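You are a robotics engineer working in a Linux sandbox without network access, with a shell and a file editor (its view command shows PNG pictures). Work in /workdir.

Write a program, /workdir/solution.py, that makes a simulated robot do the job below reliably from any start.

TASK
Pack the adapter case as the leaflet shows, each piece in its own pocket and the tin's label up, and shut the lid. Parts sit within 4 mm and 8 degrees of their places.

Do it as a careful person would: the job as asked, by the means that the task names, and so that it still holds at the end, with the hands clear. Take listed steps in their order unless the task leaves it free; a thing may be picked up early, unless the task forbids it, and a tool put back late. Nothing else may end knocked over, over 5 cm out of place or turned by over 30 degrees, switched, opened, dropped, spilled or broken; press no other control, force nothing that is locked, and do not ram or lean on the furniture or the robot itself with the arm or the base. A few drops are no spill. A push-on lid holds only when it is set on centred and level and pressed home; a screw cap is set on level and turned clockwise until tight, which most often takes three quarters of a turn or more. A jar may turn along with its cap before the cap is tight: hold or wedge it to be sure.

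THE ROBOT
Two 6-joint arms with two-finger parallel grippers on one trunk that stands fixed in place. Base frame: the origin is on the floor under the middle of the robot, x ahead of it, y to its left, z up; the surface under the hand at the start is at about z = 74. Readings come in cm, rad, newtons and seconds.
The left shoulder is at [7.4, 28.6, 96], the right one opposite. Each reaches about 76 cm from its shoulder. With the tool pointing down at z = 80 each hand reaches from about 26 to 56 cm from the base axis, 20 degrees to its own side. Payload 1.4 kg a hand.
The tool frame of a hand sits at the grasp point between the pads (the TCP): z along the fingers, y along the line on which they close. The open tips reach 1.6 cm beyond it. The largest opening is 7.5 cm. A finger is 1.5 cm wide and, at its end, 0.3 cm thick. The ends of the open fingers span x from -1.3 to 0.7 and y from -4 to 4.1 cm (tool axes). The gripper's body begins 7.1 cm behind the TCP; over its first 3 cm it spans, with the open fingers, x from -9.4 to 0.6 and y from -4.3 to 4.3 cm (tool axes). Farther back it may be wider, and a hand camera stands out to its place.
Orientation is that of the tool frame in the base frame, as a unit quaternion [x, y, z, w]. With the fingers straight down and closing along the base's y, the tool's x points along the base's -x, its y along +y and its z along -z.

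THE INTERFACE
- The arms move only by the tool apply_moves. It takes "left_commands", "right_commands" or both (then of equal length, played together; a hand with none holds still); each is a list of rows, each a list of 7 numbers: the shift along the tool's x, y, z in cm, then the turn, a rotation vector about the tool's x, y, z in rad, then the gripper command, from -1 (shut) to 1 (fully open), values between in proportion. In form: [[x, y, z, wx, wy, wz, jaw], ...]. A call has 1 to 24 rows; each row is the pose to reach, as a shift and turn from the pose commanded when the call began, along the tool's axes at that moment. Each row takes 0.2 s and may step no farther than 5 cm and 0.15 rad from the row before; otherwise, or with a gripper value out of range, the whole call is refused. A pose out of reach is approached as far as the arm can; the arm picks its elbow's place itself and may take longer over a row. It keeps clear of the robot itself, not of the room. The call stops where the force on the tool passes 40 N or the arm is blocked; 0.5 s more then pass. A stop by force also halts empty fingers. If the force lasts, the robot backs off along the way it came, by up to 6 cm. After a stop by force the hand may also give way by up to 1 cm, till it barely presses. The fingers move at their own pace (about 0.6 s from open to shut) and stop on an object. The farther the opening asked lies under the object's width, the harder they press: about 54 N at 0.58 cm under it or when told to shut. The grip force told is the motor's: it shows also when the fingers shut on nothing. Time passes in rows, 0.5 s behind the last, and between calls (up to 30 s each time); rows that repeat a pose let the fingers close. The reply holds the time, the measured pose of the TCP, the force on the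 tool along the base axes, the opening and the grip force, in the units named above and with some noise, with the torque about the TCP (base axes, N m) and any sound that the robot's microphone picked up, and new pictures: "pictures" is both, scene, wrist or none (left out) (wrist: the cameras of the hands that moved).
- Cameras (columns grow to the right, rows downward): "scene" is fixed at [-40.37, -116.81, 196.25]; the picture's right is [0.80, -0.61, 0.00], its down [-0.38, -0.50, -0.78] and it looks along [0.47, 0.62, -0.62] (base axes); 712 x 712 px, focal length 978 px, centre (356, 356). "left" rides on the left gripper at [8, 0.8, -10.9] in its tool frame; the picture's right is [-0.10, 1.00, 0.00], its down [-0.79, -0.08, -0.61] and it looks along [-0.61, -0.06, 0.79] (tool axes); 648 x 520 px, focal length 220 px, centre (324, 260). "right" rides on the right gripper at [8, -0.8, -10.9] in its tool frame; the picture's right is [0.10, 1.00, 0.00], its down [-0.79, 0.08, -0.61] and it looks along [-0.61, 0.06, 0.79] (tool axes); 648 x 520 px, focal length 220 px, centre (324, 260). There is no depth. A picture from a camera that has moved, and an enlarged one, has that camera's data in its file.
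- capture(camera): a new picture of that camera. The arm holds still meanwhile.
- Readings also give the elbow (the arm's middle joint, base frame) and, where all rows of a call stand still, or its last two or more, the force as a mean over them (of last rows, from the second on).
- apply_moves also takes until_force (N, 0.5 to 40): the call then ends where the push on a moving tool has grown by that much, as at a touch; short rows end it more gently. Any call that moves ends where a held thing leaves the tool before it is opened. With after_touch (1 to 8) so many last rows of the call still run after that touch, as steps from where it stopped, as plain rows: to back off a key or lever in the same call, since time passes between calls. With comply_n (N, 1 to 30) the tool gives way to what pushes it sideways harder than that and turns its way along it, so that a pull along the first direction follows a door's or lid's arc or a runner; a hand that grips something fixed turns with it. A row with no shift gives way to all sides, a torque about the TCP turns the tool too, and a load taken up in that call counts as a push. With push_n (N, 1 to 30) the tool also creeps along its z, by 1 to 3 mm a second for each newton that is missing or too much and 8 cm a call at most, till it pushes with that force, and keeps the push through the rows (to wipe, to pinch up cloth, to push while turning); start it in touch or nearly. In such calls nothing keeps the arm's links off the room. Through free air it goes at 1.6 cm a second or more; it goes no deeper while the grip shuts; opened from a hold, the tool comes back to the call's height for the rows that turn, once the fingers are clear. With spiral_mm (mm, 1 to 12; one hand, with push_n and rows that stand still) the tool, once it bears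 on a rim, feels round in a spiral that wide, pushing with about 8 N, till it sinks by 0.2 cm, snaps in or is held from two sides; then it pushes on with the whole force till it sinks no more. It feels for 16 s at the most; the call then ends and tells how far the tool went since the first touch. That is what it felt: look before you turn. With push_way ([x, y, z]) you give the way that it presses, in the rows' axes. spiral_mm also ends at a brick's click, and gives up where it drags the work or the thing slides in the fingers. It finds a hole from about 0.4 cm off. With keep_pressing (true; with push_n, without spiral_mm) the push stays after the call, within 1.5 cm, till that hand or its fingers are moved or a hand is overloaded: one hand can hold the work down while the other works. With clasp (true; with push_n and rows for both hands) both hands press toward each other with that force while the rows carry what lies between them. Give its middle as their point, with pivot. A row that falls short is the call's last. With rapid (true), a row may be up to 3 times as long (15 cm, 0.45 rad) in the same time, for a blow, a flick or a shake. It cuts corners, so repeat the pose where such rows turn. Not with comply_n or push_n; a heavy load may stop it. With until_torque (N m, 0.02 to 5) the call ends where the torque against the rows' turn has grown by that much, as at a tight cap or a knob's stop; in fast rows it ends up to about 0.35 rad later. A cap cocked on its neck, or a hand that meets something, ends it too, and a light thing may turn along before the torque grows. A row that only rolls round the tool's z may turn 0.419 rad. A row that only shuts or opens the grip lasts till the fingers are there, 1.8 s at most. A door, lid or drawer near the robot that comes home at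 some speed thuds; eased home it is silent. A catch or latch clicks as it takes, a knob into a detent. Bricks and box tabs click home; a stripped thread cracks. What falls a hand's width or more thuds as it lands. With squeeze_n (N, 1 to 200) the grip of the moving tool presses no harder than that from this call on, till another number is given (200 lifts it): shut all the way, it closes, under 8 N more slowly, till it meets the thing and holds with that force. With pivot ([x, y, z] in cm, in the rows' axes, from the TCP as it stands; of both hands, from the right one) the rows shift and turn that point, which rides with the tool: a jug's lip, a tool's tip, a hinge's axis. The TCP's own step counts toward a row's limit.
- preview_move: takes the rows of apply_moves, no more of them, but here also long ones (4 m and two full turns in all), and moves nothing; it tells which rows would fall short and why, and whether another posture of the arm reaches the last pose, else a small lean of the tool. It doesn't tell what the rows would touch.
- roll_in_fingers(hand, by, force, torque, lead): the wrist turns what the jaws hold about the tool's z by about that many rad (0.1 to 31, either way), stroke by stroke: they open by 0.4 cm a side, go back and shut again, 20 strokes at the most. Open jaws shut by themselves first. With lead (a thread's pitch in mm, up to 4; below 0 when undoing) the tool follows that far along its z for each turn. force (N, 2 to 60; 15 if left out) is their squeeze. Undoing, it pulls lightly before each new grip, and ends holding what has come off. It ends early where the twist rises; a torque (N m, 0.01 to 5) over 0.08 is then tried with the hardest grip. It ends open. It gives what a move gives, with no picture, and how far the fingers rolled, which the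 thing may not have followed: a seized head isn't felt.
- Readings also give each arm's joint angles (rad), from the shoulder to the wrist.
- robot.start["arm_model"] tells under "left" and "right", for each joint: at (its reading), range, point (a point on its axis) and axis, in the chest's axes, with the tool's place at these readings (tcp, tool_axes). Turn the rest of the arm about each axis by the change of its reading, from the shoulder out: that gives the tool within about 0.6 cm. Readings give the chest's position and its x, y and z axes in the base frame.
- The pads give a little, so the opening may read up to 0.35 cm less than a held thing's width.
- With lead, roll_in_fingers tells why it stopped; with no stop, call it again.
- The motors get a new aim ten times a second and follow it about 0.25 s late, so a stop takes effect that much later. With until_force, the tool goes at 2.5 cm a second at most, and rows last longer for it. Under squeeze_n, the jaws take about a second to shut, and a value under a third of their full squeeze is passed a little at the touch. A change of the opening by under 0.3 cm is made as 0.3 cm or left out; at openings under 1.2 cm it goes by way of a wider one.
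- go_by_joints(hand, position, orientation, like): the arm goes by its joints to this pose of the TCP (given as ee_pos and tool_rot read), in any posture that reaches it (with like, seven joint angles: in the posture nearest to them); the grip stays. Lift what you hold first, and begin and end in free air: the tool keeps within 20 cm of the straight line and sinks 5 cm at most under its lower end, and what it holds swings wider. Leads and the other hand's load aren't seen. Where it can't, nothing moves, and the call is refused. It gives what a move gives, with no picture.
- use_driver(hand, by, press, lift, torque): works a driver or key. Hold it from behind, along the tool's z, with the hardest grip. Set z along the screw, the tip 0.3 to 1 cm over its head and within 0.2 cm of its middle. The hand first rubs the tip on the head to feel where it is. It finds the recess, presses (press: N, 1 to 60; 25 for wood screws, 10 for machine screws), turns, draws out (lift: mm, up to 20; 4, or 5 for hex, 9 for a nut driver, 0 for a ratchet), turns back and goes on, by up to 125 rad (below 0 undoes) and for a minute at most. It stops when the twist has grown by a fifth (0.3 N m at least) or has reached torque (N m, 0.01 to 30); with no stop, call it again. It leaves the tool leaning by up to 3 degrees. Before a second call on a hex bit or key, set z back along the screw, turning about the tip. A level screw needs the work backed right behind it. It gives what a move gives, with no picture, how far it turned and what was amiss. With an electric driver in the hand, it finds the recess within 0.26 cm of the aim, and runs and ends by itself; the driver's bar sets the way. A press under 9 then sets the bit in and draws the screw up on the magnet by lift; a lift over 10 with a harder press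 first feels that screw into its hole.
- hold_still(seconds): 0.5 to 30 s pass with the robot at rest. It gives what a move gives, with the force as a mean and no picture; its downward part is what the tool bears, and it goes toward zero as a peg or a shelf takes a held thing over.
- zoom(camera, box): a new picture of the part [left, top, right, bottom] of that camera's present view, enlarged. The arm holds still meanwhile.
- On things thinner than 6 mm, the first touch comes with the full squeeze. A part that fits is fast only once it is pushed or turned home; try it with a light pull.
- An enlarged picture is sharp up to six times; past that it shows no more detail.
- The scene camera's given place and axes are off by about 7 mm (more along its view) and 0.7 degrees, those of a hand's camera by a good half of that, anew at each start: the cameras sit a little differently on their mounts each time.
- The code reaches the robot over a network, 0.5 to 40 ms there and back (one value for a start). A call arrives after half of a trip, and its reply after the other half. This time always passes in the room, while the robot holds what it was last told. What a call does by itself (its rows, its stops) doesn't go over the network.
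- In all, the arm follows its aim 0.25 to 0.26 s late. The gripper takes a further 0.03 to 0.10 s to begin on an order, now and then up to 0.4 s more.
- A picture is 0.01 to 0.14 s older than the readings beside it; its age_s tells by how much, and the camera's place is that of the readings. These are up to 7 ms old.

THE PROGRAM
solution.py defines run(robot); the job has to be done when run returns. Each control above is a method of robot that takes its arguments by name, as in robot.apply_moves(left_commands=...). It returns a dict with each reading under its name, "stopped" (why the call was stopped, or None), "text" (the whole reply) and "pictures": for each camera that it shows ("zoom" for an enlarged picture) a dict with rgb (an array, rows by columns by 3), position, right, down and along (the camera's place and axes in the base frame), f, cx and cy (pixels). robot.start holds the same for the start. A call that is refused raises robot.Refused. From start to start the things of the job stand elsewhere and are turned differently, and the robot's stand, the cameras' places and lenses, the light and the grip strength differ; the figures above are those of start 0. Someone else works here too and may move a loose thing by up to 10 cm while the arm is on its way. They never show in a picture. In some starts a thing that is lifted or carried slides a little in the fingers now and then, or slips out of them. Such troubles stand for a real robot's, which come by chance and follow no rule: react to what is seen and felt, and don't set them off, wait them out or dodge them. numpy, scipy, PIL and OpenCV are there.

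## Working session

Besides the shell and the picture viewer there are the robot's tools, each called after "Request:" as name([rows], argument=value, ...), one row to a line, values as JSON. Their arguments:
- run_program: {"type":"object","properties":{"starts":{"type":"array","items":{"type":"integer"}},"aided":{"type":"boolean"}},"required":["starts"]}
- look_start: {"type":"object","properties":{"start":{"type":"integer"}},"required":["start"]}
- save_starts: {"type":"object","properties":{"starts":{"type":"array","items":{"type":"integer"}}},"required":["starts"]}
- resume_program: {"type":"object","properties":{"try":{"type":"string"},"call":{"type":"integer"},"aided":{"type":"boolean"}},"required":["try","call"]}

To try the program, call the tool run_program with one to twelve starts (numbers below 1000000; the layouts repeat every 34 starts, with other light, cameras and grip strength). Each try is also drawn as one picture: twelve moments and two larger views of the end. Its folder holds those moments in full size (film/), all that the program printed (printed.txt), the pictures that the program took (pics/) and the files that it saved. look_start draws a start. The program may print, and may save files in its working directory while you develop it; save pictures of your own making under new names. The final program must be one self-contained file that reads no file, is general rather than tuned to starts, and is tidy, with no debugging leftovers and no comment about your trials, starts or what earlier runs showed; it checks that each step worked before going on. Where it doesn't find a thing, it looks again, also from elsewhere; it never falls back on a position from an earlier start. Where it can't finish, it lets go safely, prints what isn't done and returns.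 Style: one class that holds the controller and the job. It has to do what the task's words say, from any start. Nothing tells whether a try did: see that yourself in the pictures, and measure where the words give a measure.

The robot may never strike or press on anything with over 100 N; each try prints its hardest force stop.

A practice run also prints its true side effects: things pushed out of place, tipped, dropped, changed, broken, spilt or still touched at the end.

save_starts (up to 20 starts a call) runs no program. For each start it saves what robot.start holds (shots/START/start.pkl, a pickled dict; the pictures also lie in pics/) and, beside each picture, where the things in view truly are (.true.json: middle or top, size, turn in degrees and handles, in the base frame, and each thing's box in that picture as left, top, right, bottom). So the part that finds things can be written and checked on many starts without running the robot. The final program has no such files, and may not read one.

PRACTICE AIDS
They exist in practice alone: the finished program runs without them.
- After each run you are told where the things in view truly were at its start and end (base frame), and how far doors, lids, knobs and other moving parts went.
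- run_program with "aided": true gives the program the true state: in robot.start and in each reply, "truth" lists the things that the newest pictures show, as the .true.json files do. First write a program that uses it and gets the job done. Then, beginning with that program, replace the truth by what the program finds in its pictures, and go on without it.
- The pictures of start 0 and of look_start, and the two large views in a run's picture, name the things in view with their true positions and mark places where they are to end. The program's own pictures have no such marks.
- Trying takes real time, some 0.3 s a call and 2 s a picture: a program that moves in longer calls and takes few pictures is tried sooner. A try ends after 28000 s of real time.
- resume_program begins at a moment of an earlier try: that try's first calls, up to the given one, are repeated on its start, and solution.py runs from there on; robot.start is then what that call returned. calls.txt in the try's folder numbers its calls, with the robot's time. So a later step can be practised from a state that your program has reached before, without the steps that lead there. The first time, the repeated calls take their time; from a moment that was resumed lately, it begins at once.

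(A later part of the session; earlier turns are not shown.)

```bash
cd /workdir/dev/src; cat c_move.py d_see.py
```

```text
    # ---- Keeping clear ----

    def balls(self, arm, q, opening, load=None):
        """Centres and radii of balls that cover the arm at joint angles q, and a load in its hand."""
        upper, fore, wrist, tool = self.frames(arm, q)
        hand = hand_balls(arm.side, opening)
        if load:
            hand = np.vstack([hand, np.pad(apply(load.pose, rims(load.piece)), ((0, 0), (0, 1)))])
        parts = ((tool, hand), (upper, np.array([(0, 0, z, 4.0) for z in (12, 19, 26)])),
                 (fore, np.array([(-6, 0, z, 3.3) for z in (6, 10, 14, 18, 21)])),
                 (wrist, np.array([(0, 0, -7.4, 4), (0, 0, -4, 3.7), (-3.5, 0, 0, 3.3), (-6, 0, 0, 3.3)])))
        return (np.concatenate([apply(frame, part[:, :3]) for frame, part in parts], -2),
                np.concatenate([part[:, 3] for _, part in parts]))

    def clearance(self, arm, q, opening, skip=None, load=None, lid=True, alone=False, surfaces=True):
        """For each row of joint angles, the room to spare between the arm and all known things.

        Left out on request: the piece skip, the lid, the other arm (alone), and how close the very
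        tips of the fingers come to bench and case, short of touching them (surfaces).
        """
        points, radii = self.balls(arm, q, opening, load)
        gap = points[..., 2] - TABLE
        if self.case_known:
            gap = np.minimum(gap, box_gap(points, self.case(), *CASE_BOX))
        if not surfaces:
            gap += 2 * (gap > radii + 0.05) * (radii < 0.3)
        gap = np.minimum(gap, box_gap(points, np.eye(4), *SHELF_BOX) - 1.8)
        if self.leaflet is not None:
            gap = np.minimum(gap, box_gap(points, self.leaflet, *LEAFLET_BOX) - 1)
        if self.case_known and lid:
            gap = np.minimum(gap, self.lid_gap(points, self.lid()))
        low = points[..., 2] - radii < TABLE + 8
        near, nearest = points[low], gap[low]
        for piece in self.pieces:
            pose = self.place_of(piece)
            if piece is not skip and pose is not None:
                doubt = 0.3 if piece.seat is None else 0
                nearest = np.minimum(nearest, piece_gap(near, pose, piece) - doubt)
        gap[low] = nearest
        room = (gap - radii - np.where(radii < 0.4, 0.1, 0.5)).min(-1)
        if alone:
            return room
        other = self.other(arm)
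        centres, sizes = self.balls(other, other.q, other.opening)
        large, mine = sizes > 1.5, radii > 1.1
        apart = norm(points[..., mine, None, :] - centres[large], axis=-1) - sizes[large] - radii[mine, None]
        return np.minimum(room, apart.min((-1, -2)) - 3)

    @staticmethod
    def lid_gap(points, lid):
        return np.minimum(box_gap(points, lid, *LID_BOX),
                          box_gap(points, lid, (-7.8, -15.6, -1.3), (7.8, -15.0, 1.2)))

    def other(self, arm):
        return self.arms[arm is self.arms[0]]

    def route(self, arm, goal):
        """The shortest free path found to the joint angles goal, as a list of joint angles, or None."""
        ends = np.array([arm.q, goal])
        tools = self.frames(arm, ends)[-1]
        opening = arm.opening if arm.held else (arm.jaw + 1) / 2 * MAX_OPENING
        room = self.clearance(arm, ends, opening, load=arm.held)

        def spare(q, growth):
            """The room beyond what is wanted, which grows with the distance from the ends."""
            wanted = (room - 0.25 + growth * self.stretch(arm, q[:, None], ends)).min(1).clip(max=1.5)
            return self.clearance(arm, q, opening, load=arm.held) - wanted

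        lifted = [shift(0, 0, up) @ tools @ shift(0, 0, -back) for up in (2, 4, 7, 11, 16, 21) for back in (0, 5, 11)]
        high = [(heading, shoulder, 1.55 - shoulder, 1.35, np.pi / 2, ends[:, 5].mean())
                for heading in np.linspace(*ends[:, 0], 5) for shoulder in (0.1, 0.6)]
        for count, growth in ((0, 0.15), (60, 0.15), (250, 0.04)):
            scattered = ends[:, None] + DRAWS[:count] * np.geomspace(0.03, 0.4, count)[:, None] * [0.7, 1, 1, 1, 1, 1]
            nodes = np.vstack([self.solve(arm, np.vstack(lifted)), high, *scattered])
            nodes = np.vstack([ends, nodes[within_limits(nodes) & (spare(nodes, growth) > 0)]])
            lengths = self.stretch(arm, nodes[:, None], nodes)
            queue, waiting = [(0, 0, [0, 0])], set(range(len(nodes)))
            while queue:
                _, cost, path = heappop(queue)
                last, node = path[-2:]
                if node not in waiting:
                    continue
                leg = np.linspace(nodes[last], nodes[node], int(lengths[last, node] / 1.5) + 3)
                if spare(leg[1::5], growth).min() < 0 or spare(leg, growth).min() < 0:
                    continue
                if node == 1:
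                    return nodes[path[1:]]
                waiting.remove(node)
                for other in waiting:
                    total = cost + lengths[node, other] + 2
                    heappush(queue, (total + 1.5 * lengths[other, 1], total, path + [other]))
        return None

    @staticmethod
    def stretch(arm, q, other_q):
        """About how far (cm) parts of the hand move between two sets of joint angles."""
        apart = arm_frames(arm.side, q)[-1] - arm_frames(arm.side, other_q)[-1]
        return norm(apart[..., :3, 3], axis=-1) + 14 * norm(q - other_q, axis=-1)

    # ---- Moving ----

    def send(self, arm, poses, **options):
        """Command these poses as the rows of one call. False if the call was stopped."""
        rows = [[*map(float, row), arm.jaw] for row in to_vector(inv(arm.aim) @ np.array(poses))]
        reply = self.robot.apply_moves(**{arm.name + '_commands': rows}, **options)
        arm.q = arm_angles(arm.side, self.read_tool(reply, arm.name))
        arm.opening = reply[arm.name + '_opening']
        self.clicked |= 'click' in reply['text']
        if arm.held and arm.opening < 2 * arm.held.piece.radius - 0.7:
            arm.held.piece.last_seen, arm.held = self.tool(arm)[:3, 3], None
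            reply['stopped'] = 'the piece left the hand'
        if reply['stopped']:
            arm.aim = arm_frames(arm.side, arm.q + arm.lag)[-1]
        else:
            arm.aim = poses[-1]
            arm.lag = arm_angles(arm.side, arm.aim) - arm.q
        return not reply['stopped']

    def follow(self, arm, path, step=4.0, **options):
        """Pass through the joint angles of path, easing in and out, at most step cm a row."""
        aim = arm_angles(arm.side, arm.aim)
        path = np.vstack([aim, path[1:] + np.clip(aim - path[0], -0.035, 0.035)])
        q = np.vstack([np.linspace(a, b, 40) for a, b in zip(path, path[1:])])
        tools = arm_frames(arm.side, q)[-1]
        moves = to_vector(inv(tools[:-1]) @ tools[1:])
        cost = np.maximum(norm(moves[:, :3], axis=1) / step, norm(moves[:, 3:], axis=1) / 0.12)
        along = np.r_[0, np.cumsum(cost + 1e-9)]
        calls = int(along[-1] / 15) + 1
        time = np.linspace(0, 1, int(1.5 * along[-1] / calls) + 2)[1:]
        for call in range(calls):
            at = (call + time**2 * (3 - 2 * time)) * along[-1] / calls
            rows = np.array([np.interp(at, along, joint) for joint in q.T]).T
            if not self.send(arm, arm_frames(arm.side, rows)[-1], **options):
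                return False
        return True

    def glide(self, arm, pose, step=1.0, **options):
        """A short, straight move of the tool."""
        goal = np.clip(self.solve(arm, pose), JOINT_LOW - 0.06, JOINT_HIGH + 0.06)
        return self.follow(arm, [arm.q, goal], step, **options)

    def steer(self, arm, pose, tolerance):
        """A glide with corrections for the joints' friction, till the tool is within tolerance sideways."""
        for _ in range(5):
            if not self.glide(arm, pose):
                return False
            if norm((pose - self.tool(arm))[:3, 3] * [1, 1, 0.3]) < tolerance:
                break
        return True

    def wiggle(self, arm, radius, move=(0, 0, 0), sink=0.0):
        """Shift the hand, then sink it, all in dwindling circles: they loosen the joints' friction."""
        time = np.linspace(0, 1, 25)[1:, None]
        circles = np.resize(circle(7), (24, 3)) * radius * np.minimum(8 * time, (1 - time) * 8 / 7)
        return self.send(arm, shift(circles + ramp(time, 0, 0.2) * move + ramp(time, 0.15, 0.65) * [0, 0, -sink]) @ arm.aim)

    def rise(self, arm, height=STAND_OFF):
        return self.glide(arm, shift(0, 0, height) @ self.tool(arm))

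    def travel(self, arm, pose):
        """Take the tool to pose by a free path. False if there is none or the move was stopped."""
        path = self.route(arm, self.solve(arm, pose))
        return path is not None and self.follow(arm, path)

    def set_opening(self, arm, opening, **options):
        arm.jaw = float(np.clip(2 * opening / MAX_OPENING - 1, -1, 1))
        return self.send(arm, [arm.aim], **options)

    def park(self, arm):
        """Fold the arm out to its own side, clear of the bench and of the other arm."""
        pose = shift(26, -44 * arm.side, 100) @ pointing_down(-0.6 * arm.side, 0)
        return norm(self.tool(arm)[:3, 3] - pose[:3, 3]) < 4 or self.travel(arm, pose)

    def engage(self, arm, pose):
        """Take the tool to pose, with the other arm out of the way."""
        return self.park(self.other(arm)) and self.travel(arm, pose)

    # ---- Pictures ----

    def shoot(self, arm, boxes):
        """A view made of enlarged parts of the hand camera's picture that lie side by side."""
        pictures = [self.robot.zoom(camera=arm.name, box=[int(edge) for edge in box])['pictures']['zoom']
                    for box in boxes]
        first = pictures[0]
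        arm.q = arm_angles(arm.side, self.read_camera(first) @ inv(arm.mount))
        return self.develop(arm, [picture['rgb'] for picture in pictures], first['f'],
                            np.array([first['cx'], first['cy']]) - 0.5)

    @staticmethod
    def develop(arm, tiles, f, centre):
        """A view of these tiles, with exposure and colour cast evened out by the green mat."""
        tiles = [cv2.GaussianBlur(tile.astype(np.float32) / 255, (0, 0), 0.8) for tile in tiles]
        for left, right in zip(tiles, tiles[1:]):
            right *= np.median((left[:, -1] + 0.01) / (right[:, 0] + 0.01))
        rgb = np.hstack(tiles)
        few = rgb[::4, ::4].reshape(-1, 3)
        mat = few[(few[:, 1] > 1.15 * few[:, 0]) & (few[:, 1] > 1.08 * few[:, 2]) & (few[:, 1] > 0.3)]
        if len(mat) > 0.1 * len(few):
            arm.gain = (MAT_COLOUR / np.median(mat, 0)).astype(np.float32)
        return Record(arm=arm, q=arm.q, opening=arm.opening, f=f, centre=centre, shape=rgb.shape[:2],
                      rgb=rgb, maps=colour_maps(rgb * arm.gain), field=edge_field(rgb))

    def look_wide(self, arm):
        """A view of the upper half of the picture; the gripper fills the lower one."""
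        height, width = self.robot.start['pictures'][arm.name]['rgb'].shape[:2]
        return self.shoot(arm, [(left, 0, left + width // 2, height // 2) for left in (0, width // 2)])

    def look_at(self, arm, point, reach):
        """A view that takes in everything within reach of a point."""
        lens = self.robot.start['pictures'][arm.name]
        size = np.array(lens['rgb'].shape[1::-1])
        x, y, z = apply(inv(self.tool(arm) @ self.mount(arm)), [point])[0]
        z = max(z, 1.0)
        box = size * np.clip(2 * reach * lens['f'] / z / size[1], 1 / 6, 1 / 1.5)
        corner = np.clip(np.array([x, y]) / z * lens['f'] + (lens['cx'], lens['cy']) - box / 2, 0, size - box)
        return self.shoot(arm, [np.r_[corner, corner + box]])

    @staticmethod
    def project(view, pose, points):
        """Pixels of points given in a frame whose pose in the camera's frame is pose."""
        seen = apply(pose, points)
        return seen[..., :2] / np.maximum(seen[..., 2:], 0.5) * view.f + view.centre

    def silhouette(self, view, pose, points):
        """A mask of what the convex solid round these points covers; its part behind the camera is cut off."""
        seen = apply(pose, points)
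        ahead, behind = seen[seen[:, 2] > 1, None], seen[seen[:, 2] <= 1]
        cut = ahead + (behind - ahead) * (1 - ahead[..., 2:]) / (behind - ahead)[..., 2:]
        pixels = self.project(view, np.eye(4), np.concatenate([ahead, cut], 1).reshape(-1, 3))
        mask = np.zeros(view.shape, np.uint8)
        if len(pixels):
            cv2.fillConvexPoly(mask, cv2.convexHull(pixels.astype(np.int32)), 1)
        return mask > 0

    def open_sight(self, view, lid=True, pieces=()):
        """A mask of the picture: 1 where neither gripper, lid, leaflet nor one of these pieces is in the way."""
        arm = view.arm
        from_tool, from_base = inv(self.mount(arm)), inv(self.camera(view))
        finger = np.array([(x, view.opening / 2 + y, z) for z, back, thick in ((1.7, -0.7, 0.4), (-5, -9.4, 2.6))
                           for x in (0.7, back) for y in (-0.05, thick)])
        solids = [(from_tool, finger), (from_tool, finger * [1, -1, 1]),
                  (from_tool, corners((-9.4, -4.6, -9), (0.8, 4.6, -5)))]
        if lid and self.case_known:
            solids.append((from_base @ self.lid(), corners((-11.7, -15.7, -0.3), (11.7, 0, 3.9))))
        if self.leaflet is not None:
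            solids.append((from_base @ self.leaflet, corners((-21, 0, 1), (21, 0.5, 29.7))))
        for piece in pieces:
            held = arm.held and arm.held.piece is piece
            if held or self.place_of(piece) is not None:
                solids.append((from_tool @ arm.held.pose if held else from_base @ self.place_of(piece), rims(piece, 0.15)))
        mask = np.zeros(view.shape, np.float32)
        mask[2:-2, 2:-2] = 1
        for pose, points in solids:
            mask[self.silhouette(view, pose, points)] = 0
        return mask

    def agreement(self, view, poses, edges, sight, blur):
        """For each pose in the camera's frame, how much of the edges runs within blur (cm) of the picture's."""
        points, _, tangent = joined(edges)
        pixels = self.project(view, poses, points)
        along = unit(self.project(view, poses, points + 0.01 * tangent) - pixels) @ [1, 1j]
        size = blur * view.f / norm(poses[0, :3, 3])
        field = [cv2.GaussianBlur(part, (0, 0), size) * sight for part in (view.field.real, view.field.imag)]
        match = sample(field[0], pixels) * (along**2).real + sample(field[1], pixels) * (along**2).imag
        return match.sum(-1) / (sample(sight, pixels).sum(-1) + 0.15 * len(points))

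    def hunt(self, view, guess, outline, spread, sight):
        """The pose within about spread of guess at which an outline agrees best with the picture, with a score."""
        middle, root = np.zeros(6), np.eye(6)
        for blur in (0.14, 0.1, 0.07, 0.05, 0.035, 0.02):
            steps = np.vstack([middle, middle + DRAWS @ root.T])
            poses = guess @ to_pose(steps * spread)
            scores = self.agreement(view, poses, outline(inv(poses[0])[:3, 3]), sight, blur)
            best = np.argsort(0.002 * (steps**2).sum(1) - scores)[:24]
            middle, root = steps[best[:8]].mean(0), np.linalg.cholesky(np.cov(steps[best].T) + 1e-4 * np.eye(6))
        return Record(pose=poses[best[0]], score=scores[best[0]])

    def fit_outline(self, view, guess, outline, widths, spread, sight):
        """Refine guess, a thing's pose in the camera's frame, till its outline lies on the picture's edges.

        outline(eye) lists the edges that show from there, widths are how far (cm) they are sought in
        each round, and spread is how far the guess may be off along and about each axis.
        """
        step, across = np.zeros(6), np.linspace(-1, 1, 25)
        for width in widths:
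            pose = guess @ to_pose(step * spread)
            edges = outline(inv(pose)[:3, 3])
            points, outward, tangent = joined(edges)
            pixels = self.project(view, pose, points)
            normal = unit(self.project(view, pose, points + 0.01 * tangent) - pixels)[:, ::-1] * [1, -1]
            normal *= np.sign(((self.project(view, pose, points + 0.01 * outward) - pixels) * normal).sum(1))[:, None]
            reach = np.maximum(width * view.f / np.maximum(apply(pose, points)[:, 2], 1), 2.5)[:, None]
            probes = pixels[:, None] + (reach * across)[..., None] * normal[:, None]
            half = (np.maximum(reach / 12, 1) * normal)[:, None]
            cuts = np.cumsum([len(part.points) for part in edges])[:-1]
            fall = np.vstack([self.fall(view, part.contrast, inner, outer) for part, inner, outer
                              in zip(edges, np.split(probes - half, cuts), np.split(probes + half, cuts))])
            rows, best = np.arange(len(points)), (fall * (1 - 0.4 * across**2)).argmax(1).clip(1, 23)
            before, peak, after = (fall[rows, best + k] for k in (-1, 0, 1))
            offset = across[best] + np.clip((before - after) / (before - 2 * peak + after - 1e-9) / 2, -1, 1) / 12
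            shown = sample(sight, probes[:, [8, 12, 16]]).min(1) > 0.9
            found = shown & (peak > 0.03) & (abs(offset) < 0.9)
            goal = (pixels + reach * offset[:, None] * normal)[found]

            def miss(step):
                off = self.project(view, guess @ to_pose(step * spread), points[found]) - goal
                return 5 * (off * normal[found]).sum(1) / reach[found, 0]

            def misfit(step):
                off = miss(step)
                return np.r_[0.5 * np.sign(off) * np.sqrt(np.log1p(off**2)), step]

            result = least_squares(misfit, step, method='lm', xtol=1e-4, ftol=1e-4)
            step = result.x
        matched = (abs(miss(step)) < 1.8).sum()
        return Record(pose=guess @ to_pose(step * spread), matched=matched, share=matched / max(shown.sum(), 1),
                      covariance=inv(result.jac.T @ result.jac) * np.outer(spread, spread))

    @staticmethod
    def fall(view, contrast, inner, outer):
        if contrast is None:
            return norm([sample(plane, inner) - sample(plane, outer) for plane in cv2.split(view.rgb)], axis=0)
        return sample(view.maps[contrast], inner) - sample(view.maps[contrast], outer)
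```

```bash
cd /workdir/dev/src; cat e_case.py f_pieces.py
```

```text
    # ---- Finding the case, and learning the robot's errors from it ----

    def empty_pockets(self):
        filled = {piece.pocket for piece in self.pieces if piece.seat is not None}
        return [pocket for index, pocket in enumerate(POCKETS) if index not in filled]

    def case_outline(self, eye):
        """The edges of the yellow floors, the coloured dots and the blue walls, seen from eye."""
        edges = []
        for x, y, radius, floor in self.empty_pockets():
            out = circle(int(16 + 10 * radius))
            rims = ((floor, radius), (FOAM - CHAMFER, radius), (FOAM, radius + CHAMFER))
            for z, size in rims:
                points, shown = [x, y, z] + size * out, np.ones(len(out), bool)
                for other_z, other_size in rims:
                    if other_z != z:
                        crossing = points + (eye - points) * (other_z - z) / (eye[2] - z)
                        shown &= norm(crossing[:, :2] - [x, y], axis=1) < other_size - 0.1 * (floor in (z, other_z))
                edges.append(edge('yellowness', points[shown], out[shown]))
        for x in POCKETS[2:6, 0]:
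            edges.append(edge('brightness', [x, DOT_ROW, FOAM] + DOT_RADIUS * circle(20), circle(20)))
        for out in circle(4).round():
            along, distance = np.cross([0, 0, 1], out), abs(out[:2]) @ INNER_WALLS
            extent = abs(along[:2]) @ INNER_WALLS - 1
            points = out * distance + np.outer(np.arange(-extent, extent, 0.5), along)
            if abs(eye @ out - distance) > 0.5:
                edges.append(edge('blueness', points + [0, 0, FOAM if eye @ out < distance else RIM], -out))
        return edges

    def flatten(self, view, colours, height, lid):
        """The view's colour maps as a plan of the bench at this height; 0 where nothing shows."""
        pixels = self.project(view, inv(self.camera(view)), BENCH + [0, 0, height])
        sight = self.open_sight(view, lid)
        return cv2.GaussianBlur(np.dstack([sample(view.maps[name] * sight, pixels) for name in colours]), (0, 0), 1)

    def spot_case(self, view):
        """The case's rough pose in a view, with a score."""
        def pattern(local):
            beyond = (abs(local) - INNER_WALLS).max(-1)
            weights = np.zeros(beyond.shape + (4,))
            weights[beyond < 1.8] = 0, -0.6, 0, 0.2
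            weights[beyond < 0.6] = -1, 0, 1.5, -0.3
            weights[beyond < 0] = -0.7, 0.6, -0.5, -1
            for pockets, weight in ((POCKETS, 0), (self.empty_pockets(), (2, 0, -1, -1))):
                for pocket in pockets:
                    weights[norm(local - pocket[:2], axis=-1) < pocket[2]] = weight
            return weights

        yaws = self.estimate[3] + np.radians(np.arange(-40, 41, 5) if self.case_known else np.arange(0, 360, 6))
        return slide(self.flatten(view, ('yellow', 'dark', 'blue', 'green'), FOAM, False), pattern, 14.5, yaws)

    def sight_case(self, view):
        """The case's pose in the camera's frame, or None. What is seen goes into the estimate."""
        from_base, widths = inv(self.camera(view)), (1.6, 1.2, 0.9, 0.6, 0.35, 0.2, 0.12)
        if view.arm.case_views >= 2:
            sight = self.open_sight(view, pieces=self.pieces)
            for offset in (np.zeros(3), *1.3 * circle(6)):
                fit = self.fit_outline(view, from_base @ shift(offset) @ self.case(), self.case_outline, widths[2:],
                                       np.array([0.8, 0.8, 0.4, 0.012, 0.012, 0.05]), sight)
                if fit.matched >= (35 if offset.any() else 12) and fit.share > 0.65 + 3.5 / fit.matched:
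                    return self.note_case(view, fit)
        spot = self.spot_case(view)
        if spot.score > 0.22:
            sight = self.open_sight(view, lid=False, pieces=[view.arm.held.piece] if view.arm.held else [])
            fit = self.fit_outline(view, from_base @ spot.pose, self.case_outline, widths, np.array([2, 2, 2, 0.07, 0.07, 0.1]), sight)
            if fit.matched >= 90 and fit.share > 0.65:
                return self.note_case(view, fit)
        return None

    def note_case(self, view, fit):
        """Learn from a fit of the case and give its pose. If it is far from the estimate, the case was moved."""
        wrist = (inv(self.mount(view.arm) @ fit.pose) @ [0, 0, -16, 1])[:3]
        play = np.diag([0.12] * 3 + [0.005] * 3)
        play[:3, 3:] = np.cross(wrist, play[3:, 3:]).T
        weight = inv(np.linalg.cholesky(fit.covariance + play @ play.T))

        def misfit(estimate):
            return weight @ to_vector(inv(self.camera(view, estimate) @ fit.pose) @ self.case(estimate))

        outcome = self.learn(misfit) if self.case_known else None
        if outcome is None or outcome[2] > 45:
            seen, free = self.camera(view) @ fit.pose, [0, 1, 3]
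            self.estimate[free] = seen[0, 3], seen[1, 3], np.arctan2(seen[1, 0], seen[0, 0])
            self.covariance[free, :] = self.covariance[:, free] = 0
            self.covariance[free, free] = 100, 100, 1
            outcome = self.learn(misfit)
        self.estimate, self.covariance, _ = outcome
        self.case_known = True
        view.arm.case_views += 1
        return fit.pose

    def sight_fingertips(self, views):
        """Learn how the camera sits on the hand from where the tips show in views with one opening."""
        view, arm = views[0], views[0].arm
        brightest = np.max([other.maps['brightness'] for other in views], 0)
        tips = np.array([(0.7, sign * (view.opening / 2 + 0.15), FINGERTIP - 0.3) for sign in (-1, 1)])
        _, blobs = cv2.connectedComponents((brightest < 0.36).astype(np.uint8))
        seen = []
        for column, _ in self.project(view, inv(arm.mount), tips):
            rows, columns = np.nonzero(np.isin(blobs, blobs[-1, blobs[-1] > 0]))
            near = abs(columns - column) < 0.14 * view.f
            if not near.any():
                return
            top = near & (rows < rows[near].min() + 4)
            seen.append((columns[top].mean(), rows[near].min() - 0.5))
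        estimate, covariance, misfit = self.learn(
            lambda estimate: (self.project(view, inv(self.mount(arm, estimate)), tips) - seen).ravel() / 0.7)
        if misfit < 40:
            self.estimate, self.covariance = estimate, covariance

    def sight_lid(self, view):
        """Note the angle at which the lid covers the most blue and the least of mat and foam. Past upright it falls open."""
        weights = (view.maps['blue'] - view.maps['green'] - 0.5 * view.maps['dark']) * self.open_sight(view, lid=False)
        angles = np.radians(np.arange(106))
        scores = [weights[self.silhouette(view, lid, corners(*LID_BOX))].sum() for lid in inv(self.camera(view)) @ self.lid(angles)]
        angle = angles[np.argmax(scores)]
        self.lid_angle = LID_OPEN if angle > np.pi / 2 else angle
    # ---- Finding the leaflet and the pieces ----

    def find_leaflet(self, scene, views):
        """The leaflet's board, known by the line where its white foot meets the green mat.

        The scene camera's picture fills in what the hands' views don't show.
        """
        def pattern(local):
            along, behind = abs(local[..., 0]), local[..., 1]
            weights = np.where((along < 21) & (behind > 0), 1.0, -1.0) * (abs(behind) < 2) * (along < 24)
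            return np.dstack([weights, -weights])

        overview = self.develop(Record(q=None, opening=None, gain=1.0), [scene['rgb']], scene['f'], (scene['cx'], scene['cy']))
        pixels = self.project(overview, inv(self.read_camera(scene)), BENCH)
        plans = np.dstack([sample(overview.maps[name], pixels) for name in ('white', 'green')]) * np.float32(0.6)
        plans += sum(self.flatten(view, ('white', 'green'), 0, True) for view in views)
        plans[BENCH[..., 0] < 42] = 0
        spot = slide(plans / (plans.sum(-1, keepdims=True) + 0.3), pattern, 24, np.radians(np.arange(-135, -44, 1.5)))
        if spot.score > 0.25:
            self.leaflet = spot.pose @ turn(0, -LEAFLET_LEAN)

    @staticmethod
    def probes(piece):
        """Points that show a piece's colour and points just beyond it, seen from +x +z."""
        top, ring = np.array([0, 0, piece.half]), circle(12)
        if piece.colour == 'white':
            return ring * (piece.radius - 0.35) + top, np.vstack([ring * (piece.radius + 0.45), ring * (piece.radius - 1.15)]) + top
        if piece.colour == 'orange':
            return ring * (piece.radius - 0.7) + top, ring * (piece.radius + 0.3) + top
        front, around = ring[[-2, -1, 0, 1, 2]] * (piece.radius - 0.15), ring * (piece.radius + 0.5)
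        inside = [front + level * top for level in (-0.8, 0, 0.8)] + [ring[3:10] * (piece.radius - 0.2) + top]
        return np.vstack(inside), np.vstack([around[np.r_[-3:4]] - top, around[3:10] + top])

    def likeness(self, view, sight, piece, middles, axis):
        """How well the view shows the piece at each of these middles, and how much it could tell there."""
        camera = self.camera(view)
        from_base, colour = inv(camera), view.maps[piece.colour]
        inside, outside = self.probes(piece)
        toward = camera[:3, 3] - middles
        pixels = self.project(view, from_base, middles + [0, 0, axis[2] * piece.half])
        weight = sample(sight, pixels) * (view.f / 14 / norm(toward, axis=1)).clip(0, 1.5) ** 2
        size = max(int(2.2 * piece.radius * view.f / norm(toward, axis=1).min()), 3)
        near = (weight > 0) & (sample(cv2.blur(colour, (size, size)), pixels) > 0.03)
        ends = np.where((toward[near] @ axis)[:, None] < 0, -axis, axis)
        turned = np.swapaxes(frame_along(ends, toward[near]), 1, 2)

        def share(image, points):
            where = self.project(view, from_base, middles[near, None] + points @ turned)
            shown = sample(sight, where)
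            return (sample(image, where) * shown).sum(1) / (shown.sum(1) + 0.5), shown.mean(1)

        score = np.zeros(len(middles))
        own, shown = share(colour, inside)
        score[near] = own * (0.75 + 0.25 * share(view.maps['green'], outside)[0]) - share(colour, outside)[0]
        weight[near] *= shown**2
        return score, weight

    @staticmethod
    def postures(piece):
        """The ways a piece can rest on a level surface, standing first. A lying one has its y axis level."""
        lying = shift(0, 0, min(piece.girth, piece.radius + 0.25)) @ turn(2, np.radians(np.arange(0, 180, 22.5))) @ turn(1, np.pi / 2)
        return [shift(0, 0, piece.half)] + list(lying) * int(piece.half > 0.7 * piece.radius)

    def spot_piece(self, views, piece, posture, around=None, reach=0.0, on_foam=False):
        """The place that looks most like the piece resting there in this posture, with a score."""
        cell = 0.3 if around is None else min(0.3, reach / 15)
        low, high = ((15, -54), (80, 60)) if around is None else (around[:2] - reach, around[:2] + reach)
        axes = *map(np.arange, low, high, (cell, cell)), [TABLE + on_foam * FOAM + posture[2, 3]]
        grid = np.stack(np.meshgrid(*axes, indexing='ij'), -1)[:, :, 0]
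        middles = grid.reshape(-1, 3)
        beside = box_gap(middles, self.case(), *CASE_ROOM)
        free = beside < 0 if on_foam else beside > piece.radius - 0.7
        for other in self.pieces:
            if other is not piece and self.place_of(other) is not None:
                apart = norm(middles[:, :2] - self.place_of(other)[:2, 3], axis=1)
                free &= apart > other.radius + max(piece.radius - 0.7, 0.6)
        sharp, wide, total = np.zeros((3,) + grid.shape[:2])
        for view in views:
            score, weight = (part.reshape(total.shape) for part in
                             self.likeness(view, self.open_sight(view), piece, middles, posture[:3, 2]))
            sharp += weight * score
            wide += weight * cv2.dilate(score, np.ones((3, 3)))
            total += weight
        scores = np.where(free.reshape(total.shape), (wide + 0.2 * sharp) / (1.2 * total + 0.15), -1)
        at = np.unravel_index(scores.argmax(), scores.shape)
        return Record(score=scores[at], pose=shift(grid[at] - posture[:3, 3]) @ posture)

    @staticmethod
    def piece_outline(piece, eye, sunk=0.0):
        """The rims and flanks of a piece that show from eye, but for its sunk foot and an adapter's hexagon."""
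        parts, out = [], circle(40)
        for (radius, z), (next_radius, next_z) in zip(piece.section, np.roll(piece.section, -1, 0)):
            if 0 < radius < piece.radius + 0.25:
                every = 1 if radius > 0.5 else 3
                parts.append(edge(None, out[::every] * radius + [0, 0, z], out[::every]))
                if radius == next_radius and abs(next_z - z) > 0.7 and norm(eye[:2]) > radius:
                    for side in (-1, 1):
                        angle = np.arctan2(eye[1], eye[0]) + side * np.arccos(radius / norm(eye[:2]))
                        normal = turn(2, angle)[:3, 0]
                        heights = np.arange(min(z, next_z) + 0.1, max(z, next_z), 0.2)
                        parts.append(edge(None, normal * (radius + 0.002) + np.outer(heights, [0, 0, 1]), normal, [0, 0, 1]))
        points, outward, tangent = joined(parts)
        rays = points[:, None] + unit(eye - points)[:, None] * np.r_[0.03, 0.08, 0.15:6:0.2][:, None]
        shown = ~within_section(rays, piece.section).any(1) & (points[:, 2] + piece.half > sunk - 0.2)
        return [edge(None, points[shown], outward[shown], tangent[shown])]

    def fit_piece(self, view, piece, guess, spread, sunk=0.0):
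        """A piece's exact pose in the camera's frame, within about spread of guess, with a score."""
        def outline(eye):
            return self.piece_outline(piece, eye, sunk)

        sight = self.open_sight(view, lid=False)
        found = self.hunt(view, guess, outline, np.array(spread), sight)
        found.pose = self.fit_outline(view, found.pose, outline, (0.05, 0.035), np.array(spread), sight).pose
        return found

    def sight_piece(self, arm, piece, pose):
        """Look closely for a loose piece at or near pose, also in other postures: its pose, with a score."""
        view, on_foam = self.look_at(arm, pose[:3, 3], piece.radius + 3), self.in_case(pose)
        camera = self.camera(view)

        def fit(guess):
            lean = 0.1 if on_foam else 0.008 if guess[2, 2] > 0.999 else 0.05
            leeway = (lean, lean) if guess[2, 2] > 0.5 else (0.15, max(lean, 0.03))
            return self.fit_piece(view, piece, inv(camera) @ guess, (0.35, 0.35, 0.3 + 0.3 * on_foam, *leeway, 1e-4))

        fits, postures = [fit(pose)], self.postures(piece)
        for group in (postures[:1], postures[1:]):
            spots = [self.spot_piece([view], piece, posture, pose[:3, 3], 2.5, on_foam) for posture in group]
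            fits += [fit(spot.pose) for spot in spots if spot.score > 0.15]
            best = max(fits, key=by_score)
            if best.score > SURE:
                break
        return Record(score=best.score, pose=camera @ best.pose)

    def sight_held(self, view, sunk=0.0):
        """Note how the piece sits in the hand; it may have slid or swung between the fingers."""
        held, mount = view.arm.held, self.mount(view.arm)
        best = Record(score=LIKELY - 0.1, pose=None)
        for slid, swung in ((0.15, 0.02), (0.45, 0.12), (0.8, 0.4))[:2 if sunk > 0 else 3]:
            fit = self.fit_piece(view, held.piece, inv(mount) @ held.pose, (slid, 0.05, slid, 0.004, swung, 1e-4), sunk)
            if fit.score > best.score + 0.1:
                best = fit
            if best.score > SURE:
                break
        if best.pose is not None:
            held.pose = mount @ best.pose
        return best.pose is not None
```

```bash
cd /workdir/dev/src; cat g_survey.py h_plan.py j_job.py z_tail.py
```

```text
    # ---- Looking round ----

    @staticmethod
    def bench_points(around=(0, 0), reach=np.inf):
        """Points over the part of the bench where a piece might be, within reach of a point."""
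        points = BENCH[::5, ::5].reshape(-1, 3) + [0, 0, 2]
        return points[(abs(points[:, :2] - [47, 3]) < [30, 54]).all(1) & (norm(points[:, :2] - around[:2], axis=1) < reach)]

    def in_sight(self, cameras, points):
        """How well each camera pose shows each point: 0 outside a wide view or behind the lid."""
        x, y, z = np.moveaxis(apply(inv(cameras), points), -1, 0)
        shown = (abs(x) < 1.3 * z) & (y > -1.08 * z) & (y < -0.12 * z)
        lid, (low, high) = inv(self.lid()), np.array(LID_BOX) + [[-1], [1]]
        start, end = apply(lid, cameras[..., None, :3, 3]), apply(lid, points)
        bounds = np.sort([(bound - start) / (end - start + 1e-9) for bound in (low, high)], 0)
        behind = np.maximum(bounds[0].max(-1), 0) < np.minimum(bounds[1].min(-1), 0.95)
        return (shown & ~behind) * ramp(np.sqrt(x * x + y * y + z * z), 70, 30)

    def look_toward(self, arms, points, earlier=()):
        """Take a wide view from the high pose that shows the points best, unlike the earlier views."""
        grid = np.meshgrid(np.arange(24, 72, 5), np.arange(-48, 54, 6), np.radians(np.arange(-150, 151, 30)),
                           np.radians([-15, 0, 15, 30]))
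        x, y, yaw, tilt = (axis.ravel() for axis in grid)
        poses = shift(np.c_[x, y, 0 * x + 96]) @ pointing_down(yaw, tilt)
        points = points[::len(points) // 150 + 1]
        options = []
        for arm in arms:
            q = self.solve(arm, poses)
            ok = within_limits(q) & ((x < 52) | (self.leaflet is not None))
            merit = self.in_sight(poses[ok] @ self.mount(arm), points).mean(-1)
            for view in earlier:
                if view.arm is arm:
                    merit *= 0.3 + 0.7 * ramp(norm(q[ok] - view.q, axis=1), 0, 1.3)
            options += [(merit[i], arm, q[ok][i]) for i in np.argsort(-merit)[:40] if merit[i] > 0.01]
        for _, arm, q in sorted(options, key=lambda option: -option[0]):
            if self.clearance(arm, q, arm.opening, alone=True) > 2 and self.engage(arm, self.frames(arm, q)[-1]):
                return self.look_wide(arm)
        return None

    def look_over_case(self, arms, earlier=()):
        return self.look_toward(arms, apply(self.case(), np.c_[POCKETS[:, :2], [FOAM] * len(POCKETS)]), earlier)

    def find_case_again(self, arm):
        """Look at the case from above, and if need be from elsewhere, in case it was moved."""
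        views = []
        for arms in ([arm], [arm], self.arms, self.arms):
            view = self.look_over_case(arms, views)
            if view:
                if self.sight_case(view) is not None:
                    return True
                views.append(view)
        return False

    def survey(self):
        """Look over the bench with both hands, calibrate them on the case and find everything."""
        views = []
        for arm in self.arms:
            self.park(arm)
        scene = self.robot.capture(camera='scene')['pictures']['scene']
        for arm in self.arms:
            for x, y, yaw, tilt in ((34, 36, 10, 0), (46, 26, -10, 30), (47, 7, -30, 22), (33, 6, -10, 0)):
                pose = shift(x, -y * arm.side, 99) @ pointing_down(np.radians(-yaw * arm.side), np.radians(tilt))
                if self.engage(arm, pose):
                    views.append(self.look_wide(arm))
            self.sight_fingertips([view for view in views if view.arm is arm])
        useful = [view for view in sorted(views, key=lambda view: -self.spot_case(view).score)
                  if self.sight_case(view) is not None]
        if not self.case_known:
            return False
        self.find_leaflet(scene, views)
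        for arm in self.arms[::-1]:
            for _ in range(4):
                view = arm.case_views < 3 and self.look_over_case([arm], useful)
                if view:
                    self.sight_case(view)
                    useful.append(view)
                    views.append(view)
        self.find_leaflet(scene, views)

        def spot(piece):
            return self.spot_piece(views, piece, self.postures(piece)[0])

        for piece in sorted(self.pieces, key=lambda piece: -spot(piece).score):
            found = spot(piece)
            if found.score > 0.45:
                piece.pose = found.pose
            elif found.score > 0.3:
                piece.last_seen = found.pose[:3, 3]
        hidden = self.bench_points(self.lid()[:3, 3], 20)
        for view in views:
            hidden = hidden[self.in_sight(self.camera(view), hidden) < 0.5]
        for piece in self.pieces:
            if piece.pose is None:
                self.search(piece, hidden)
        return True

    def search(self, piece, likely=np.empty((0, 3))):
        """Look for a piece at the likely points and where it was last seen, then all over the bench.

        Short of a sure sighting, the best one counts.
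        """
        if piece.last_seen is not None:
            likely = np.vstack([likely, self.bench_points(piece.last_seen, 13)])
        views, best = [], Record(score=LIKELY, pose=None)
        for hidden, tries in ((likely, 4), (self.bench_points(), 9)):
            for _ in range(tries):
                view = best.score < SURE and len(hidden) and self.look_toward(self.arms, hidden, views)
                if not view:
                    break
                self.sight_case(view)
                best = max(best, self.pick_out(view, piece), key=by_score)
                views.append(view)
                hidden = hidden[self.in_sight(self.camera(view), hidden) < 0.5]
        piece.pose = best.pose
        return best.pose is not None

    def pick_out(self, view, piece):
        """Take a closer look at the places of a wide view that are most like the piece: the best sighting."""
        by_case = piece.last_seen is not None and box_gap(piece.last_seen[None], self.case(), *CASE_ROOM)[0] < 7
        spots = [self.spot_piece([view], piece, posture, on_foam=on_foam)
                 for posture in self.postures(piece) for on_foam in {False, by_case}]
        best = Record(score=0, pose=None)
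        for _ in range(3):
            spot = max(spots, key=by_score)
            if spot.score < 0.2 or best.score > SURE:
                break
            best = max(best, self.sight_piece(view.arm, piece, spot.pose), key=by_score)
            for other in spots:
                other.score *= norm((other.pose - spot.pose)[:3, 3]) > 2
        return best

    # ---- Planning ----

    def pocket_pose(self, piece, foot=None):
        """The pose, in the case's frame, of a piece in its pocket or with its foot at some height over it."""
        x, y, _, floor = POCKETS[piece.pocket]
        return shift(x, y, (floor if foot is None else foot) + piece.half)

    def ring_round(self, piece):
        """The ring that a hub goes into; None for the other pieces."""
        return next((other for other in self.pieces if other.pocket == piece.pocket and other.radius > piece.radius), None)

    def mouth(self, piece):
        """The height of the rim that a piece has to pass: the foam's, or for a hub its ring's."""
        ring = self.ring_round(piece)
        return POCKETS[piece.pocket, 3] + 2 * ring.half if ring else FOAM

    def release_height(self, piece, grips):
        """For each grip, how low the foot of a piece can be held in its pocket with the fingertips still clear."""
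        tips = apply(grips, [(-0.7, 0, FINGERTIP), (0.7, 0, FINGERTIP)])[..., 2].min(-1) + piece.half
        return np.clip(max(self.mouth(piece), RIM - 0.15) + 0.35 - tips, POCKETS[piece.pocket, 3] + 0.15, self.mouth(piece) - 0.45)

    @staticmethod
    def grips(piece, lying=False):
        """Poses of the tool in a piece's frame, one for each tilt. A lying piece is taken with the very tips."""
        tilts = LYING_TILTS if lying else TILTS
        overlap = 0.5 + 0 * tilts if lying else np.minimum((0.95 - 0.7 * abs(np.sin(tilts))) / np.cos(tilts), 0.8)
        return shift(0, 0, piece.waist) @ pointing_down(0 * tilts, tilts) @ shift(np.outer(overlap - FINGERTIP, [0, 0, 1]))

    def span(self, piece, pose):
        """How far the fingers are opened to go round a piece at pose; in the case there is less room."""
        return min(2 * piece.radius + 0.7 if self.in_case(pose) else 2 * piece.girth + 1.5, MAX_OPENING)

    def stances(self, arm, piece, pose, grips, opening, lifts):
        """For each grip the best tool pose round the axis of the piece at pose, and its merit (-inf: none).

        The hand has to be clear and within reach there and when raised by each of the lifts. Once the
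        piece is in the hand, a little less room will do than was planned with.
        """
        grace = 0.0 if arm.held is None else 1.0
        tools = pose @ turn(2, SPINS) @ grips[:, None]
        room, spare = np.where(abs(tools[..., 2, 1]) < 0.05 + abs(pose[2, 2]), 1.0, 0), np.full(tools.shape[:2], 0.25)
        for lift in lifts:
            q = self.solve(arm, shift(0, 0, lift) @ tools)
            spare = np.minimum(spare, np.minimum(q - JOINT_LOW, JOINT_HIGH - q).min(-1) + 0.04 * grace)
        for lift in lifts:
            ok = (spare > 0) & (room > 0)
            q = self.solve(arm, shift(0, 0, lift) @ tools[ok])
            free = self.clearance(arm, q, opening, skip=piece, alone=True, surfaces=False)
            room[ok] = np.minimum(room[ok], free + 0.15 * grace)
        eyes = (tools @ self.mount(arm))[..., None, :3, 3]
        sight = self.lid_gap(eyes + (pose[:3, 3] - eyes) * np.linspace(0, 0.8, 8)[:, None], self.lid()).min(-1)
        twist = abs(self.solve(arm, tools)[..., 4:] - [np.pi / 2, 0]).sum(-1)
        merit = np.where((spare > 0) & (room > 0) & (sight > 0.5),
                         2 * np.sqrt(abs(room)) + 4 * spare + 0.2 * sight.clip(0, 3) - 0.2 * twist, -np.inf)
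        return merit.max(1), tools[np.arange(len(grips)), merit.argmax(1)]

    def at_bench(self, arm, piece, pose, grips):
        return self.stances(arm, piece, pose, grips, self.span(piece, pose), (0, STAND_OFF / 2, STAND_OFF))

    def at_pocket(self, arm, piece, grips):
        lowered = shift(np.outer(self.release_height(piece, grips) - self.mouth(piece), [0, 0, 1])) @ grips
        pose = self.case() @ self.pocket_pose(piece, self.mouth(piece))
        return self.stances(arm, piece, pose, lowered, 2 * piece.radius + 0.5, (0, STAND_OFF / 2, STAND_OFF))

    def resting_places(self, piece, near):
        """Poses on free parts of the bench from which a piece can be taken to its pocket, the nearest first."""
        points = np.array([(x, y, TABLE + piece.half) for x in range(26, 56, 5) for y in range(-35, 36, 5)], float)
        room = box_gap(points, self.case(), CASE_ROOM[0], (11.5, 17, 12))
        for other in self.pieces:
            if other is not piece and other.pose is not None:
                room = np.minimum(room, piece_gap(points, other.pose, other))
        points = points[room > piece.radius + 2.5]
        grips = self.grips(piece)
        places = np.array([self.supposing(lid_angle=LID_OPEN).at_pocket(arm, piece, grips)[0] for arm in self.arms])
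        for spot in shift(points[np.argsort(norm(points - near, axis=1))]):
            if np.isinf(places).all() or any(np.isfinite(self.at_bench(arm, piece, spot, grips)[0] + place).any()
                                             for arm, place in zip(self.arms, places) if np.isfinite(place).any()):
                yield spot

    def plan_pick(self, piece, direct=True):
        """The arm and tool pose to take a piece with, bound for its pocket or else for a better place."""
        lying = piece.pose[2, 2] < 0.5
        grips = self.grips(piece, lying)
        poses = [piece.pose] + [piece.pose @ turn(1, np.pi)] * int(lying and piece.colour != 'dark')
        options = [(arm, pose) for arm in self.arms for pose in poses]
        merit, tools = map(np.array, zip(*(self.at_bench(arm, piece, pose, grips) for arm, pose in options)))
        merit -= 1.2 * np.arccos(-grips[:, 2, 2])
        if np.isinf(merit).all():
            return None
        total = merit + [self.at_pocket(arm, piece, grips)[0] if direct else [-np.inf] for arm, _ in options]
        if np.isinf(total).all():
            for spot in self.resting_places(piece, piece.pose[:3, 3]):
                total = merit + [self.at_bench(arm, piece, spot, grips)[0] for arm, _ in options]
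                if np.isfinite(total).any():
                    break
            else:
                return None
        index, grip = np.unravel_index(total.argmax(), total.shape)
        return Record(arm=options[index][0], pose=options[index][1], tool=tools[index, grip], merit=merit[index, grip])

    # ---- The job ----

    def pack(self, piece):
        """Get one piece into its pocket, from whatever state the last step left it in."""
        for _ in range(12):
            holder = next((arm for arm in self.arms if arm.held), None)
            if piece.seat is not None:
                return True
            if holder:
                if not self.place(holder) and holder.held:
                    self.find_case_again(holder)
            elif piece.pose is None:
                if not self.search(piece):
                    return False
            elif plan := self.plan_pick(piece):
                self.pick(piece, plan)
            elif self.in_case(piece.pose) or not (self.fetch_from_behind_lid(piece) or self.drag_case(piece)):
                piece.pose, piece.last_seen = None, piece.pose[:3, 3]
        return piece.seat is not None

    def shut_lid(self):
        """Shut the lid. It counts as shut once it is seen to be down and its catch was heard or pressed home."""
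        for _ in range(4):
            if self.lid_angle > np.radians(14):
                if not self.swing_lid(0):
                    self.find_case_again(self.arms[0])
                    continue
            if not self.clicked or self.lid_angle > np.radians(3):
                self.press_lid()
            if self.lid_angle <= np.radians(3):
                return True
        return False

    def let_go(self):
        """Stand down whatever is still in a hand."""
        for arm in self.arms:
            for _ in range(3):
                if arm.held:
                    self.set_down(arm)

    def unpacked(self):
        return [piece for piece in self.pieces if piece.seat is None]

    def do_job(self):
        """Pack the pieces in the leaflet's order, check them all and shut the lid."""
        if not self.survey():
            return False
        for _ in range(3):
            for piece in self.unpacked():
                ring = self.ring_round(piece)
                if (ring is None or ring.seat is not None) and not self.pack(piece):
                    self.let_go()
            if not self.unpacked() and self.inspect([piece for piece in self.pieces if piece.colour != 'white']):
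                return self.shut_lid()
        return False

    def run(self):
        try:
            done = self.do_job()
        except self.robot.Refused as refusal:
            print('The robot refused a call:', refusal)
            done = False
        self.let_go()
        for arm in self.arms:
            self.park(arm)
        if not done:
            print('Not done:', ', '.join([f'{piece.name} not packed' for piece in self.unpacked()] + ['lid not shut']))


def run(robot):
    Packer(robot).run()
```

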